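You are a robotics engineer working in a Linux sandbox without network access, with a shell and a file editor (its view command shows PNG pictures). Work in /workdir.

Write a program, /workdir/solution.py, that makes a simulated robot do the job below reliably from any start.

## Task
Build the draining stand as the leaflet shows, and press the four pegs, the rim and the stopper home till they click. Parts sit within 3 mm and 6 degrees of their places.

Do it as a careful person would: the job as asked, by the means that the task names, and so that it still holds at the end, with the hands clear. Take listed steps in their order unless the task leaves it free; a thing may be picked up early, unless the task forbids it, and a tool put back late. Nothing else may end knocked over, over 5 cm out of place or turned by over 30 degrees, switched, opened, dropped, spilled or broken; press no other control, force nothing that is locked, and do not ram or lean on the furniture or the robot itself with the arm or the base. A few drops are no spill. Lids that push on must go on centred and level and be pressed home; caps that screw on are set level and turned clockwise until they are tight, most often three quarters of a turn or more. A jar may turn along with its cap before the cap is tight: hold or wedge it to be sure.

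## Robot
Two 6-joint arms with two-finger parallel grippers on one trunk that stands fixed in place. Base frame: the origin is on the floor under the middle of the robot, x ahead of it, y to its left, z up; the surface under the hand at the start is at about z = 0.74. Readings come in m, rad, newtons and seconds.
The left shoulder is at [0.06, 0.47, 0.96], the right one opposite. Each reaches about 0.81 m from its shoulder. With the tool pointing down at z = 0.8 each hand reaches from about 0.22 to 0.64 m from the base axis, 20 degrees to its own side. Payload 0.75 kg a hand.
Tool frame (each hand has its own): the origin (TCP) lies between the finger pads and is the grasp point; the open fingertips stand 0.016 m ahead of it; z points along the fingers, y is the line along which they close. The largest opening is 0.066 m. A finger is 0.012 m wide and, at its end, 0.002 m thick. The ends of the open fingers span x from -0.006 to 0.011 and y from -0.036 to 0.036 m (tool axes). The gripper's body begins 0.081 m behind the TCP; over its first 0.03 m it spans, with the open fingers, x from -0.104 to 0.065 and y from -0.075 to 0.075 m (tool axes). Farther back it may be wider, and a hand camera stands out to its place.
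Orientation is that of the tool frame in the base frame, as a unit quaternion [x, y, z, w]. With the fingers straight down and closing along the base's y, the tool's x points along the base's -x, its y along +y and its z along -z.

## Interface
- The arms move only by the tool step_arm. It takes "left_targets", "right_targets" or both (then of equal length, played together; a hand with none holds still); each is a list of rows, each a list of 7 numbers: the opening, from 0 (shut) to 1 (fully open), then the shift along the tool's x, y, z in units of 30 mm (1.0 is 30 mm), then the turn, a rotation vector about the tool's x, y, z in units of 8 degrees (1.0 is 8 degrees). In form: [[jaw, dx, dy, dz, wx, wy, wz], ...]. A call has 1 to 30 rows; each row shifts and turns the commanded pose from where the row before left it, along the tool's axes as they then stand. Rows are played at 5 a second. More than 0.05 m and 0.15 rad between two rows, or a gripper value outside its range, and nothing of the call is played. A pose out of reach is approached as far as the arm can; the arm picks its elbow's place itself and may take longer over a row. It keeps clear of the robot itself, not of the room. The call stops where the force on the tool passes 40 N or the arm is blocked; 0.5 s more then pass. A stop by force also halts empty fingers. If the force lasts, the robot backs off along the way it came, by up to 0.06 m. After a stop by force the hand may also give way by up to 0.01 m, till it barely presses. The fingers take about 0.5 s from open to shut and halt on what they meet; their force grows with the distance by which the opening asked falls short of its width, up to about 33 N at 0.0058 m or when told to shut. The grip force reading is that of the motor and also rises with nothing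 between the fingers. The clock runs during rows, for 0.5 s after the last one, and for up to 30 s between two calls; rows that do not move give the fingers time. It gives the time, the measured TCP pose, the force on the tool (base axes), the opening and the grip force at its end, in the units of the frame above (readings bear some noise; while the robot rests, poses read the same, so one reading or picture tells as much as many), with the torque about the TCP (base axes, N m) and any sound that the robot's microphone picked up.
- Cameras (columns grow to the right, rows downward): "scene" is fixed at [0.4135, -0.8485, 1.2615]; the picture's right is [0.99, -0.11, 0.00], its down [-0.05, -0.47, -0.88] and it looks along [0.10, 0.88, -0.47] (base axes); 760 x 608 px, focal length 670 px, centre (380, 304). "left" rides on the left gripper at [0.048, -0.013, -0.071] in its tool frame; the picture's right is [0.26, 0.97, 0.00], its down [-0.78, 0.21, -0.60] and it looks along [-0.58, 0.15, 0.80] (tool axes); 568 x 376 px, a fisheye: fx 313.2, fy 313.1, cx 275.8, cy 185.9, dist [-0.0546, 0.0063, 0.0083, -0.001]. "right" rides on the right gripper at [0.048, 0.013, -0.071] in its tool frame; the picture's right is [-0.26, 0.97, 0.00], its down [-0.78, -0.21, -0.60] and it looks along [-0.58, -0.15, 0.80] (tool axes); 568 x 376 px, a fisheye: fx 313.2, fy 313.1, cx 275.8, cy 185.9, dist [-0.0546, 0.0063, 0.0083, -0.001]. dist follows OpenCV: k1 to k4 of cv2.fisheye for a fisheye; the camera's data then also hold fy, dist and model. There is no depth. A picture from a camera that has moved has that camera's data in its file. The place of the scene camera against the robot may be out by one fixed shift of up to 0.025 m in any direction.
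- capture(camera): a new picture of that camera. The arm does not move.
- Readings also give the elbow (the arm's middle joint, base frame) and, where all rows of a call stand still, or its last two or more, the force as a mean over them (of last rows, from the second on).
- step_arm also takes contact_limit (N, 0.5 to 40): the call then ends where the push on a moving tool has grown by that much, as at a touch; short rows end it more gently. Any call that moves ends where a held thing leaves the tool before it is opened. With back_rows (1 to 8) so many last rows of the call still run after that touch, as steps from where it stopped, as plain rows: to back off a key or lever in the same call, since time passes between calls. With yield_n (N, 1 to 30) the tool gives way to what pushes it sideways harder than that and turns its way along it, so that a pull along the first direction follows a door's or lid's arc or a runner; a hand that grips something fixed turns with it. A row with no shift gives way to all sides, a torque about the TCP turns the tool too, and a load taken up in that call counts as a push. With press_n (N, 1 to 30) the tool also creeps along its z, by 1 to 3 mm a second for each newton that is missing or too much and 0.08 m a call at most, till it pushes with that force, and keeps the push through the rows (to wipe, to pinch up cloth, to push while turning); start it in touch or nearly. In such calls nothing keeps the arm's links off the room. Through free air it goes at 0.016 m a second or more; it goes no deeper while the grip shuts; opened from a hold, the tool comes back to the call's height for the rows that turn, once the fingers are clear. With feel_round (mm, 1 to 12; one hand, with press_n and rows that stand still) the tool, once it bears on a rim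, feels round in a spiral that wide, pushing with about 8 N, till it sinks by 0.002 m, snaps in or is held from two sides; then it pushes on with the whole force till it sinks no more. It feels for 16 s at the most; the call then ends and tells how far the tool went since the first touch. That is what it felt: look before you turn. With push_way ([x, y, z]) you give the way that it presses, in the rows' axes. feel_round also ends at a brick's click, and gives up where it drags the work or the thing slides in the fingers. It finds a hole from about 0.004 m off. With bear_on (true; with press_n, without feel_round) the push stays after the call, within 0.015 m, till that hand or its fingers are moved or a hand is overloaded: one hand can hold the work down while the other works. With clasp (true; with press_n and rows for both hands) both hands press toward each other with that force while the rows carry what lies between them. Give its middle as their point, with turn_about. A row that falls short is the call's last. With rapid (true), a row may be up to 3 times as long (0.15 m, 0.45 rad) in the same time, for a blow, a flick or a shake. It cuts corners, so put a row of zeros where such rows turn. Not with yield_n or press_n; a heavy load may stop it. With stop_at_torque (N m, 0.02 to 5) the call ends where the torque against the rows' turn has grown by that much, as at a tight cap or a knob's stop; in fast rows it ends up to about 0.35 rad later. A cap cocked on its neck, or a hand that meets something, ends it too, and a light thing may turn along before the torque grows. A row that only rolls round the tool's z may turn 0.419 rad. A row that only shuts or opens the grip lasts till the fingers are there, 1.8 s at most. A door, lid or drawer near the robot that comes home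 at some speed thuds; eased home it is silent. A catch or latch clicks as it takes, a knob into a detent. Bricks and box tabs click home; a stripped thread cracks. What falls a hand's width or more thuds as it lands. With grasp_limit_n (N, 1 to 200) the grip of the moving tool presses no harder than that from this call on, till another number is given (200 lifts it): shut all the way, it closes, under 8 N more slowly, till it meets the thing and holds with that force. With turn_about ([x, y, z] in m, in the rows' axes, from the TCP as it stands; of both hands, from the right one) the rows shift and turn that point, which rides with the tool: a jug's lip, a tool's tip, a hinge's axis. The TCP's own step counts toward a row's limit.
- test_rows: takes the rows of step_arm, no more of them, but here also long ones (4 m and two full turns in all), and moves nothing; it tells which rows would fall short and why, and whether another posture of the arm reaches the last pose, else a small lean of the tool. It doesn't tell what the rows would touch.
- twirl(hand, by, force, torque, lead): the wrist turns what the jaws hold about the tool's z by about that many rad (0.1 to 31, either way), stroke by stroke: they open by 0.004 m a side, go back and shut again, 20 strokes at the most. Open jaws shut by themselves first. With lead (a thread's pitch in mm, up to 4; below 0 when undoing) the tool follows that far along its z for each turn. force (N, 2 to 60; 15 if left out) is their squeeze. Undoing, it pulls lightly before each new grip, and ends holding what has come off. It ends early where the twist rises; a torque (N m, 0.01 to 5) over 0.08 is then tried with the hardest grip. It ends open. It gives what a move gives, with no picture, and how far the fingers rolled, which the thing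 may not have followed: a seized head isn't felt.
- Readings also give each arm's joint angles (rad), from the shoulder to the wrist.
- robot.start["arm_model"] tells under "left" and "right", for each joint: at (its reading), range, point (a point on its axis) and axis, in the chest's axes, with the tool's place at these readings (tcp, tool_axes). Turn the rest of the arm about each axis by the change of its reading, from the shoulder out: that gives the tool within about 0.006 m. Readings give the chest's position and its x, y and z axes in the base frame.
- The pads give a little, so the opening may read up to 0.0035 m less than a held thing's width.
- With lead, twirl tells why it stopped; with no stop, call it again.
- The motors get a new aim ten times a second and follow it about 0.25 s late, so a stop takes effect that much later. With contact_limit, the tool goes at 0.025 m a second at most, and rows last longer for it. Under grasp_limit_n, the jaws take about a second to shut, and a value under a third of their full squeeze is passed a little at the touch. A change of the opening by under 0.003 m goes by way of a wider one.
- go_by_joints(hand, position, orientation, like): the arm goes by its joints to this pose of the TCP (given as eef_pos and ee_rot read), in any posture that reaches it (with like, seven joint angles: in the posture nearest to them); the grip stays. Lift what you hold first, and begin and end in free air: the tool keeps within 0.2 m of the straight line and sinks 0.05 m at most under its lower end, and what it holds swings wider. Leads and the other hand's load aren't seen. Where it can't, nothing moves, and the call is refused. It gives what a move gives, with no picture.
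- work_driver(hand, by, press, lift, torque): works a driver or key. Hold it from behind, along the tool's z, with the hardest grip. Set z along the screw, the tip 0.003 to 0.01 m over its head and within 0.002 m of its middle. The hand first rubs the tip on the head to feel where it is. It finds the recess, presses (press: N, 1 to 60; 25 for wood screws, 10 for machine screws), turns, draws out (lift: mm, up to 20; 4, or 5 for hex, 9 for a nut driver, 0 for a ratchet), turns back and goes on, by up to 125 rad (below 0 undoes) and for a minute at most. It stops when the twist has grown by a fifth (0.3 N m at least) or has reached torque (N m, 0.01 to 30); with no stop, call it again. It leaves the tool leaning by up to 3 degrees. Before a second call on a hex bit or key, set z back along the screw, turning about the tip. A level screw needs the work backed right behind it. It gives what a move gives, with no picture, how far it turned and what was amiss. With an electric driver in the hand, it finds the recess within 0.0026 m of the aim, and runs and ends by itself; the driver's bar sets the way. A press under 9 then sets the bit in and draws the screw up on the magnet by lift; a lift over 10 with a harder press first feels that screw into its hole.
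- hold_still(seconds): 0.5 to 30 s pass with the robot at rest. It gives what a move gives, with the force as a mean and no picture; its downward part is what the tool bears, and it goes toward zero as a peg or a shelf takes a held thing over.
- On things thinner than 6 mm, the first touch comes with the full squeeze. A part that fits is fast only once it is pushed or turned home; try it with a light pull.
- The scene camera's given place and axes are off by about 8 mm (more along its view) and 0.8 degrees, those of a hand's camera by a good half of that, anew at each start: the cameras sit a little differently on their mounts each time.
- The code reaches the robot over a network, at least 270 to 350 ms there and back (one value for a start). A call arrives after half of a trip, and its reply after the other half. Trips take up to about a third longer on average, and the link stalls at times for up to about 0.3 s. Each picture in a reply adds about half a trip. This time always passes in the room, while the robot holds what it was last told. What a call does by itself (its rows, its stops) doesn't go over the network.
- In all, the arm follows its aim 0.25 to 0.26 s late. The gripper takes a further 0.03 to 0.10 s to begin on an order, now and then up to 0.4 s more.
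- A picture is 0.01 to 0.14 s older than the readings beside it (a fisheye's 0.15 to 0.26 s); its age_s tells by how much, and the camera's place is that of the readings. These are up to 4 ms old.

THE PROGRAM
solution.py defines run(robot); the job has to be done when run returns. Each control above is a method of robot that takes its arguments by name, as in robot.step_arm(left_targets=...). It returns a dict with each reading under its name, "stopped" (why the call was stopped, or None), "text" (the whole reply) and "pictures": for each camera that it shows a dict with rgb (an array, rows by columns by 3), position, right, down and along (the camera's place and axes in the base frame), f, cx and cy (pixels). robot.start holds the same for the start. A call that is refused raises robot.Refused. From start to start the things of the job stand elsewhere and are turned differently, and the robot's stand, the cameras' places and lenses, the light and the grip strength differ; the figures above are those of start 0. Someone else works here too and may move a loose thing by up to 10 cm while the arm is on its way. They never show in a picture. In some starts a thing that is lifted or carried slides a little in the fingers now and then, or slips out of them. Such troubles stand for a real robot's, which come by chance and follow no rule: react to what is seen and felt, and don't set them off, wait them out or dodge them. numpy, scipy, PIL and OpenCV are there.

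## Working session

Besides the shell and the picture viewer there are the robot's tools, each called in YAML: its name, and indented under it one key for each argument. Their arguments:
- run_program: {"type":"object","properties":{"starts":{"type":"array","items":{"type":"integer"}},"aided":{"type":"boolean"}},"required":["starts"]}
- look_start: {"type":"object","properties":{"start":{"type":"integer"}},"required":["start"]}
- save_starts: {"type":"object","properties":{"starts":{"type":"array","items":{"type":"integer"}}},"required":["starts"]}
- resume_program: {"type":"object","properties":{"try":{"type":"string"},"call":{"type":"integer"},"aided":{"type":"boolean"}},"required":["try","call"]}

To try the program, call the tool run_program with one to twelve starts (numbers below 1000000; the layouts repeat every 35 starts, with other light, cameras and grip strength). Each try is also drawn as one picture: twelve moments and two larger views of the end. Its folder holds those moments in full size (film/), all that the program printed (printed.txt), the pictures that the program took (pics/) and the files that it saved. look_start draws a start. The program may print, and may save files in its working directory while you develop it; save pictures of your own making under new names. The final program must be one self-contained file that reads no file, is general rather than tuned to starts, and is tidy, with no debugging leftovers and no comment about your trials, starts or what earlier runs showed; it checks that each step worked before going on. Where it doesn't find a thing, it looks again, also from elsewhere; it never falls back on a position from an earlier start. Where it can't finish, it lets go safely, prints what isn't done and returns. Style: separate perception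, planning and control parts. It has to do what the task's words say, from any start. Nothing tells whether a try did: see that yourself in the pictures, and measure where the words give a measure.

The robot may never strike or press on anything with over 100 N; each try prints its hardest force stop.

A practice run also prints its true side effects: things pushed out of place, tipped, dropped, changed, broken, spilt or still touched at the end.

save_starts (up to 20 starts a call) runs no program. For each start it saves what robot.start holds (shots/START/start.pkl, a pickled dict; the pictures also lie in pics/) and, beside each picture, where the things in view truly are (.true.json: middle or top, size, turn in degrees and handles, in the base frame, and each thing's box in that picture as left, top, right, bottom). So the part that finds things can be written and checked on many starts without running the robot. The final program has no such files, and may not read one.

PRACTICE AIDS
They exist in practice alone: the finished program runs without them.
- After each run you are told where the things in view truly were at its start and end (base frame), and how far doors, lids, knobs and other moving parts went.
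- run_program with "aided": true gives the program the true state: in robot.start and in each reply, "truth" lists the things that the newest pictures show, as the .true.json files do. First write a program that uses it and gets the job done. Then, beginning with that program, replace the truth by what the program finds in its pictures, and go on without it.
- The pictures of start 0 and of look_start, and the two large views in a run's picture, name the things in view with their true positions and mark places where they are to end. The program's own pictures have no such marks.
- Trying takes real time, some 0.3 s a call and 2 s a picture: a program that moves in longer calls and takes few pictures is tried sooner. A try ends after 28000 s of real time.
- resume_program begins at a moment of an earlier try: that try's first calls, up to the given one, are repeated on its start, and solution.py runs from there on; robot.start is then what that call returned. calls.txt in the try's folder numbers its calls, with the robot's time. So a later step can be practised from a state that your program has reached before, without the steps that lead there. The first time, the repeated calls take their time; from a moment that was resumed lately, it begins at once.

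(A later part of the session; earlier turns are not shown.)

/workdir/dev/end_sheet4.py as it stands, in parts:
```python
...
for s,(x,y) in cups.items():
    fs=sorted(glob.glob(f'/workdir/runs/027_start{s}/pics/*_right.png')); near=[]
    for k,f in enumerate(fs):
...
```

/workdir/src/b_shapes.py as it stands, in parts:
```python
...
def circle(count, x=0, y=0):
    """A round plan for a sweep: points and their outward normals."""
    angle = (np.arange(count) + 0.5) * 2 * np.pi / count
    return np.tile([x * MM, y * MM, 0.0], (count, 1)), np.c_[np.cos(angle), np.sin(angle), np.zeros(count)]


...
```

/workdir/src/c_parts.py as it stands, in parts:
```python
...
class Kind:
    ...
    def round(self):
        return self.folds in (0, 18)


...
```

View /tmp/end_034.png

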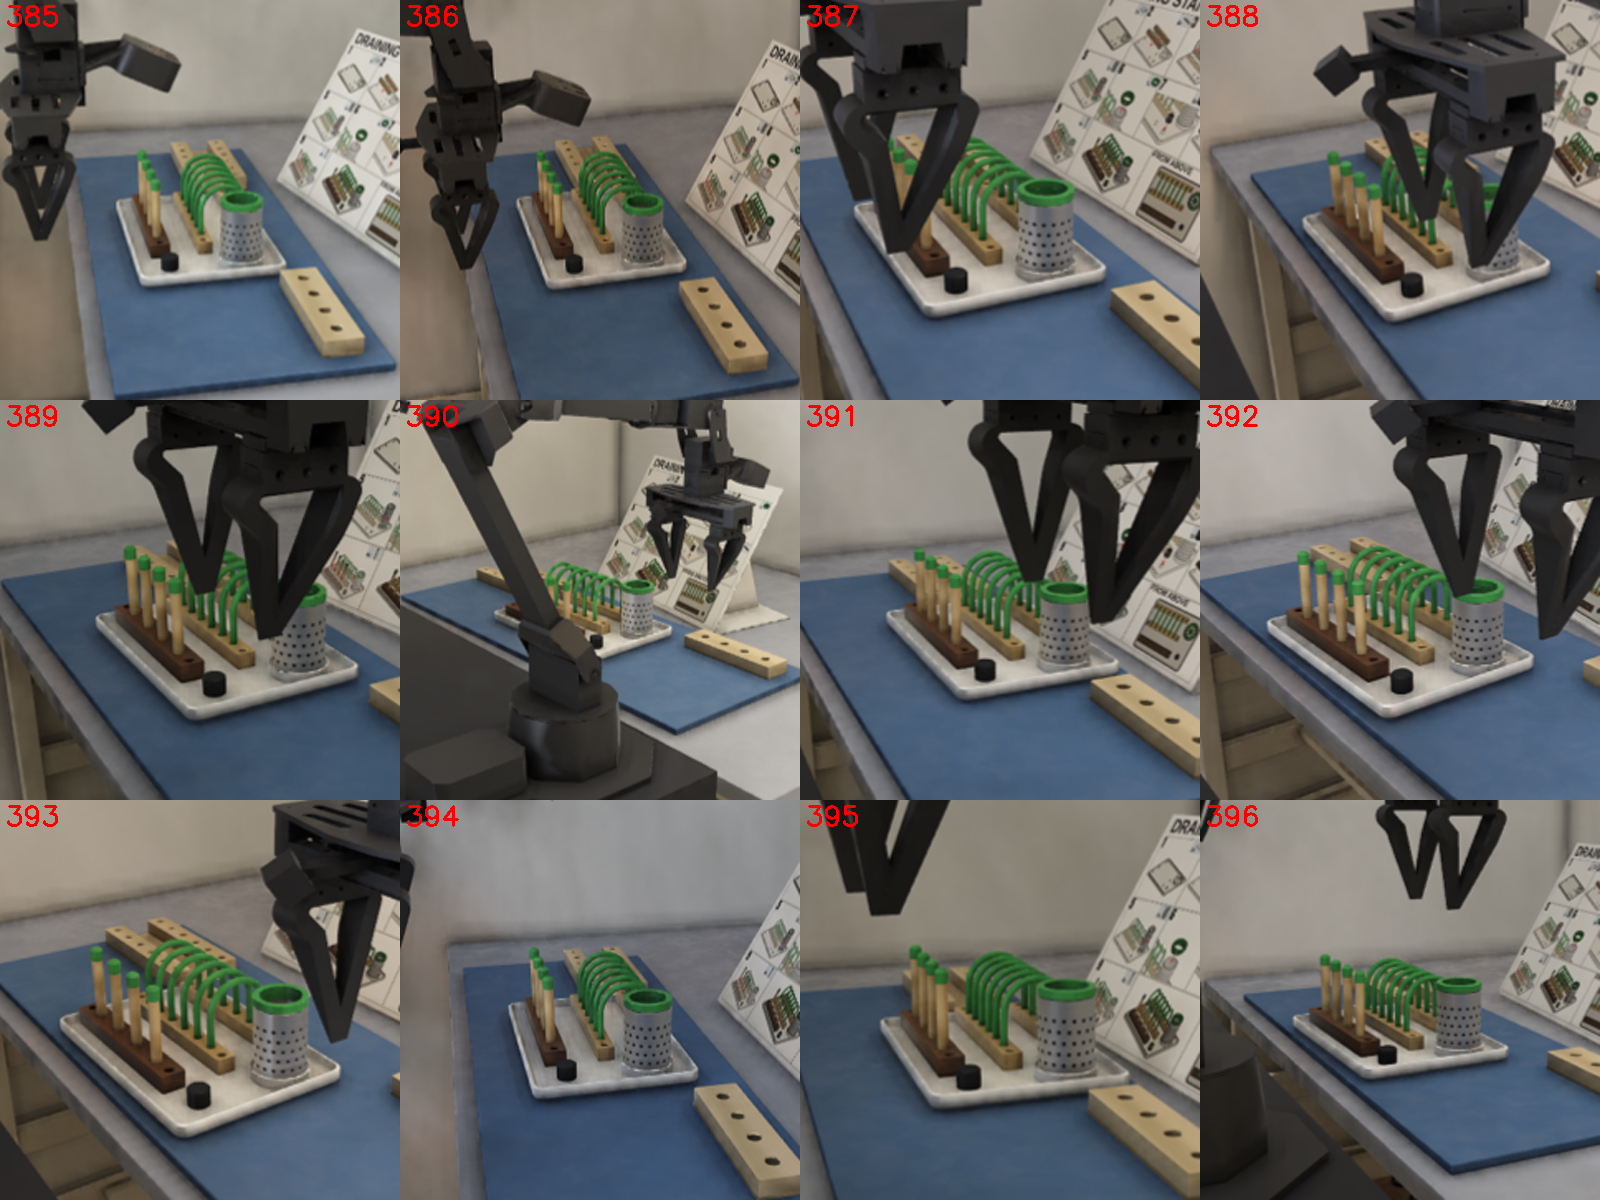

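```bash
cd /workdir && ls runs/034_start385/pics | head -4; ls runs/034_start385/pics | wc -l; f=$(ls runs/034_start385/pics/*right.json | tail -1); cat $f | tr -d ' \n' | cut -c1-600; echo; cat runs/034_start385/printed.txt | cut -c1-200 | head -5; ls runs/034_start385/film
```

```text
000_left.json
000_left.png
000_right.json
000_right.png
264
{"position":[0.3878,0.0678,0.9116],"right":[-0.0336,0.9613,0.2735],"down":[0.4444,-0.2307,0.8656],"along":[0.8952,0.1506,-0.4194],"f":313.2,"cx":275.8,"cy":185.9,"fy":313.1,"dist":[-0.0546,0.0063,0.0083,-0.001],"model":"fisheye","age_s":0.216}

The stand is built.
00_0s.png
01_27s.png
02_102s.png
03_130s.png
04_193s.png
05_244s.png
06_338s.png
07_422s.png
08_594s.png
09_744s.png
10_968s.png
11_1059s.png
```

```bash
cd /workdir && cat > /tmp/gridpics.py <<'E'
import cv2,glob,numpy as np
tiles=[]
for d in sorted(glob.glob('/workdir/runs/033_*')+glob.glob('/workdir/runs/034_*')):
    fs=sorted(glob.glob(d+'/pics/*_left.png')+glob.glob(d+'/pics/*_right.png'),key=lambda p:int(p.split('/')[-1].split('_')[0]))
    best=None
    for f in fs[len(fs)//3:]:
        im=cv2.imread(f); b,g,r=[im[...,k].astype(int) for k in range(3)]
        m=((g>r*1.15+4)&(g>b*1.1+3)).astype(np.uint8)
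        cs,h=cv2.findContours(m,cv2.RETR_CCOMP,cv2.CHAIN_APPROX_NONE)
        if h is None: continue
        h=h[0]
        for i,c in enumerate(cs):
            if h[i][3]!=-1 or cv2.contourArea(c)<500: continue
            kids=[j for j in range(len(cs)) if h[j][3]==i and cv2.contourArea(cs[j])>15]
            if len(kids)<2: continue
            hull=cv2.convexHull(c); (cx,cy),rad=cv2.minEnclosingCircle(c)
            if rad>70 or cv2.contourArea(hull)<0.45*np.pi*rad*rad: continue
            ring=np.zeros(m.shape,np.uint8); cv2.circle(ring,(int(cx),int(cy)),int(rad*1.3),1,6)
            px=im[ring>0].astype(int)
            white=np.mean((px.min(1)>90)&(px[:,0]<px[:,2]+12)&(px[:,2]<px[:,0]+55))
            if white<0.45 or cv2.contourArea(c)<0.7*cv2.contourArea(hull): continue
            if len(kids)>=3: best=(f,cx,cy,rad)
    if best is None: t=np.zeros((300,300,3),np.uint8); name='none'
    else:
        f,cx,cy,rad=best; s=int(max(rad*2.4,70)); t=cv2.resize(cv2.getRectSubPix(cv2.imread(f),(2*s,2*s),(cx,cy)),(300,300),interpolation=cv2.INTER_CUBIC); name=f.split('/')[-1][:-4]
    cv2.putText(t,d.split('start')[1]+' '+name,(5,22),0,0.7,(0,0,255),2); tiles.append(t)
cv2.imwrite('/tmp/grids.png',np.vstack([np.hstack(tiles[k:k+6]) for k in range(0,24,6)]))
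E
timeout 500 python /tmp/gridpics.py
```

```text
(no output)
```

View /tmp/grids.png

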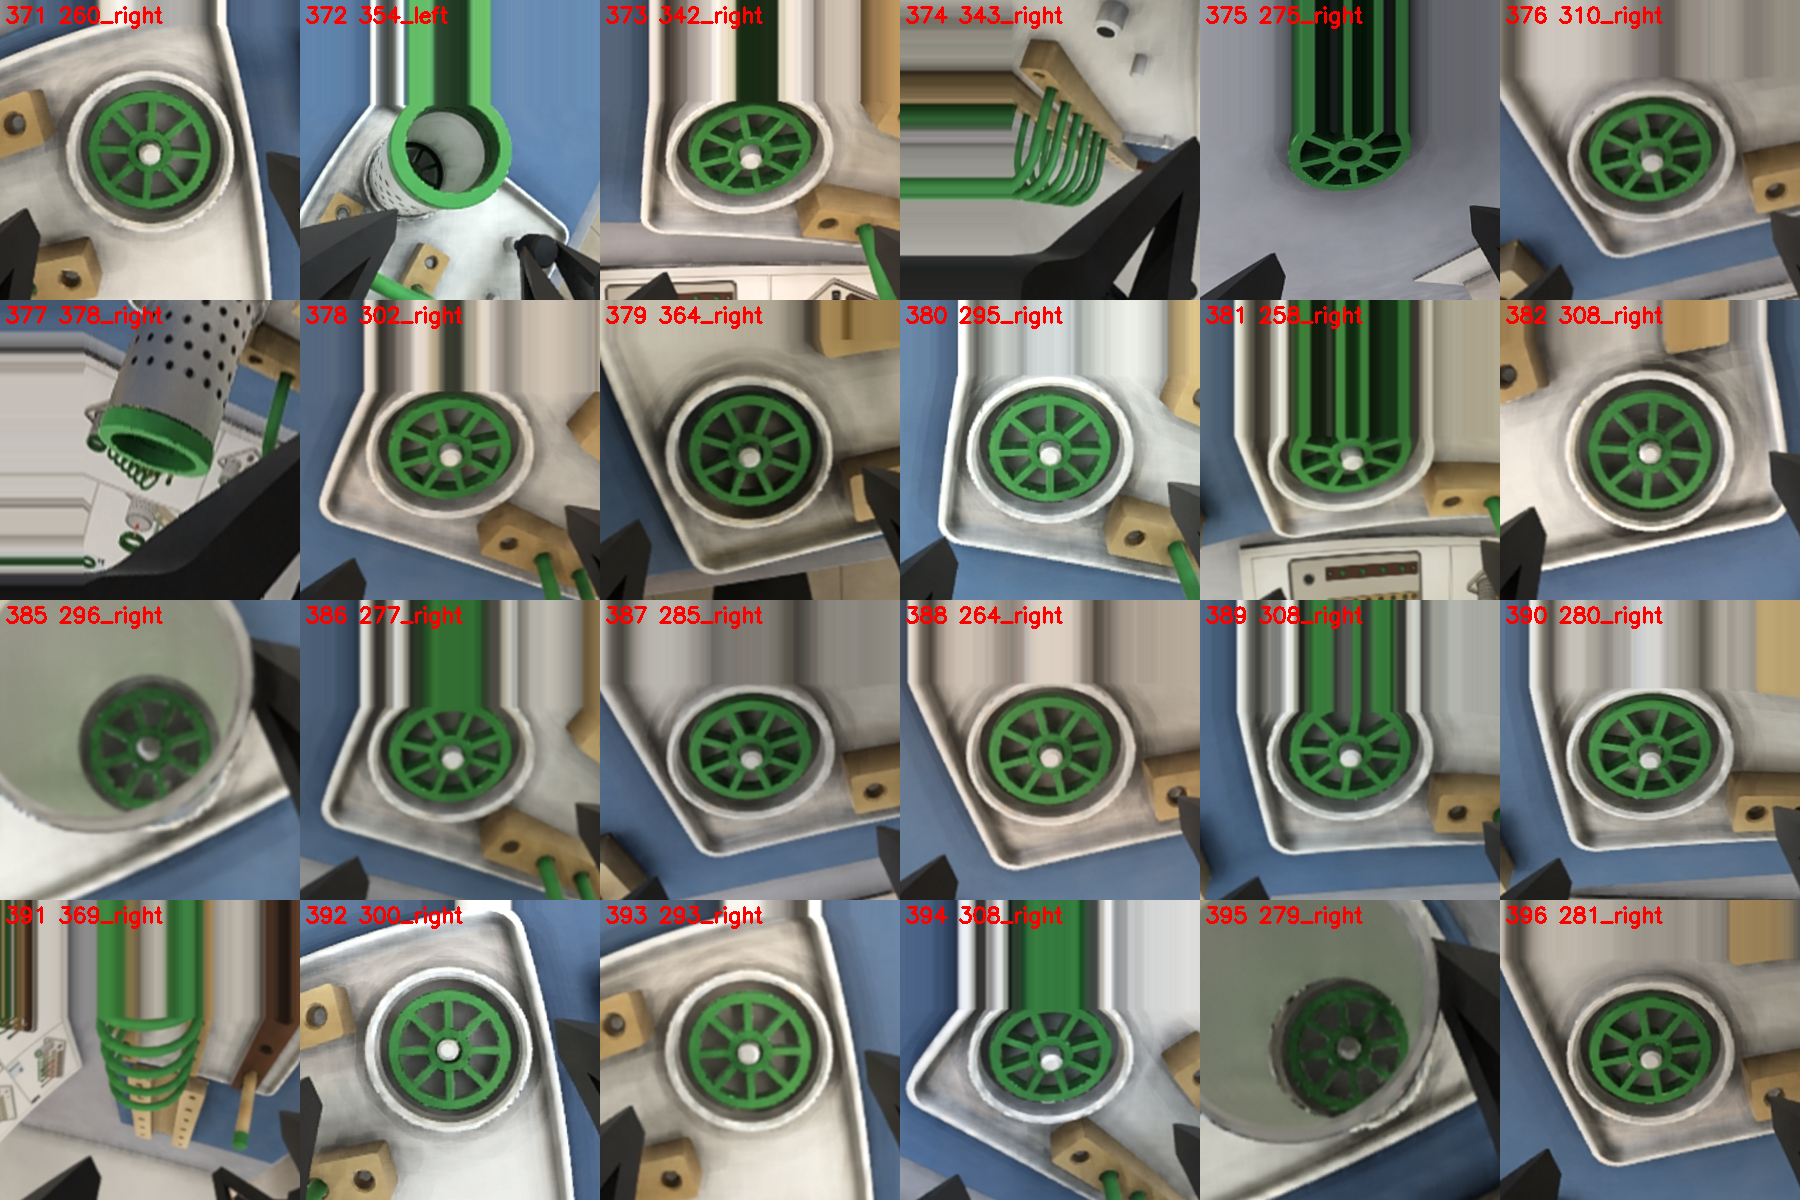

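```bash
cd /workdir && cat > /tmp/g3.py <<'E'
import cv2,glob,numpy as np
rows=[]
for d,a,b in (('033_start374',250,325),('033_start375',275,330),('034_start391',235,290)):
    fs=[f for f in sorted(glob.glob(f'/workdir/runs/{d}/pics/*_right.png')) if a<=int(f.split('/')[-1].split('_')[0])<=b]
    idx=np.linspace(0,len(fs)-1,14).round().astype(int)
    t=[]
    for i in idx:
        im=cv2.resize(cv2.imread(fs[i]),(284,188),interpolation=cv2.INTER_AREA); cv2.putText(im,d[-3:]+' '+fs[i].split('/')[-1][:3],(3,182),0,0.6,(0,0,255),2); t.append(im)
    rows+= [np.hstack(t[:7]),np.hstack(t[7:])]
cv2.imwrite('/tmp/g3.png',np.vstack(rows))
E
python /tmp/g3.py
```

```text
(no output)
```

View /tmp/g3.png

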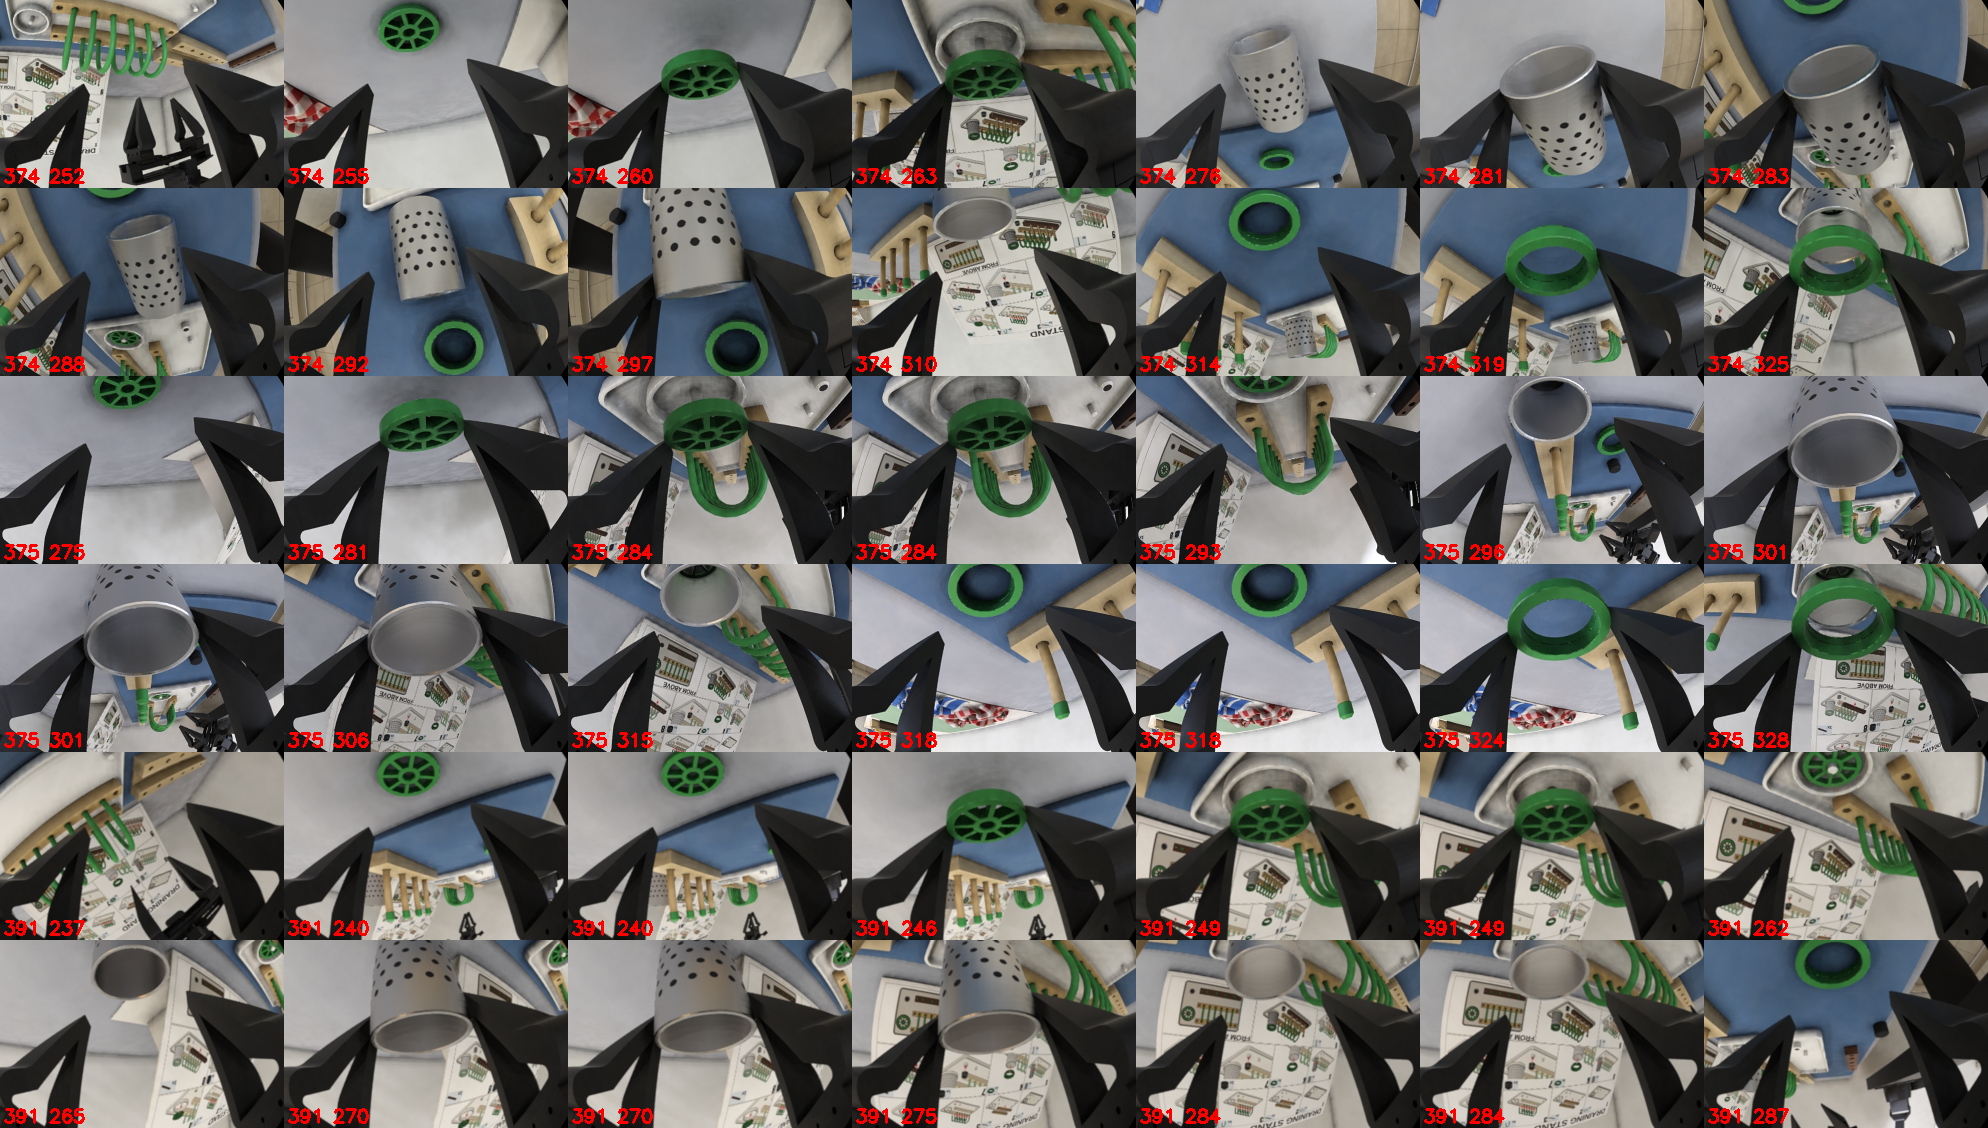

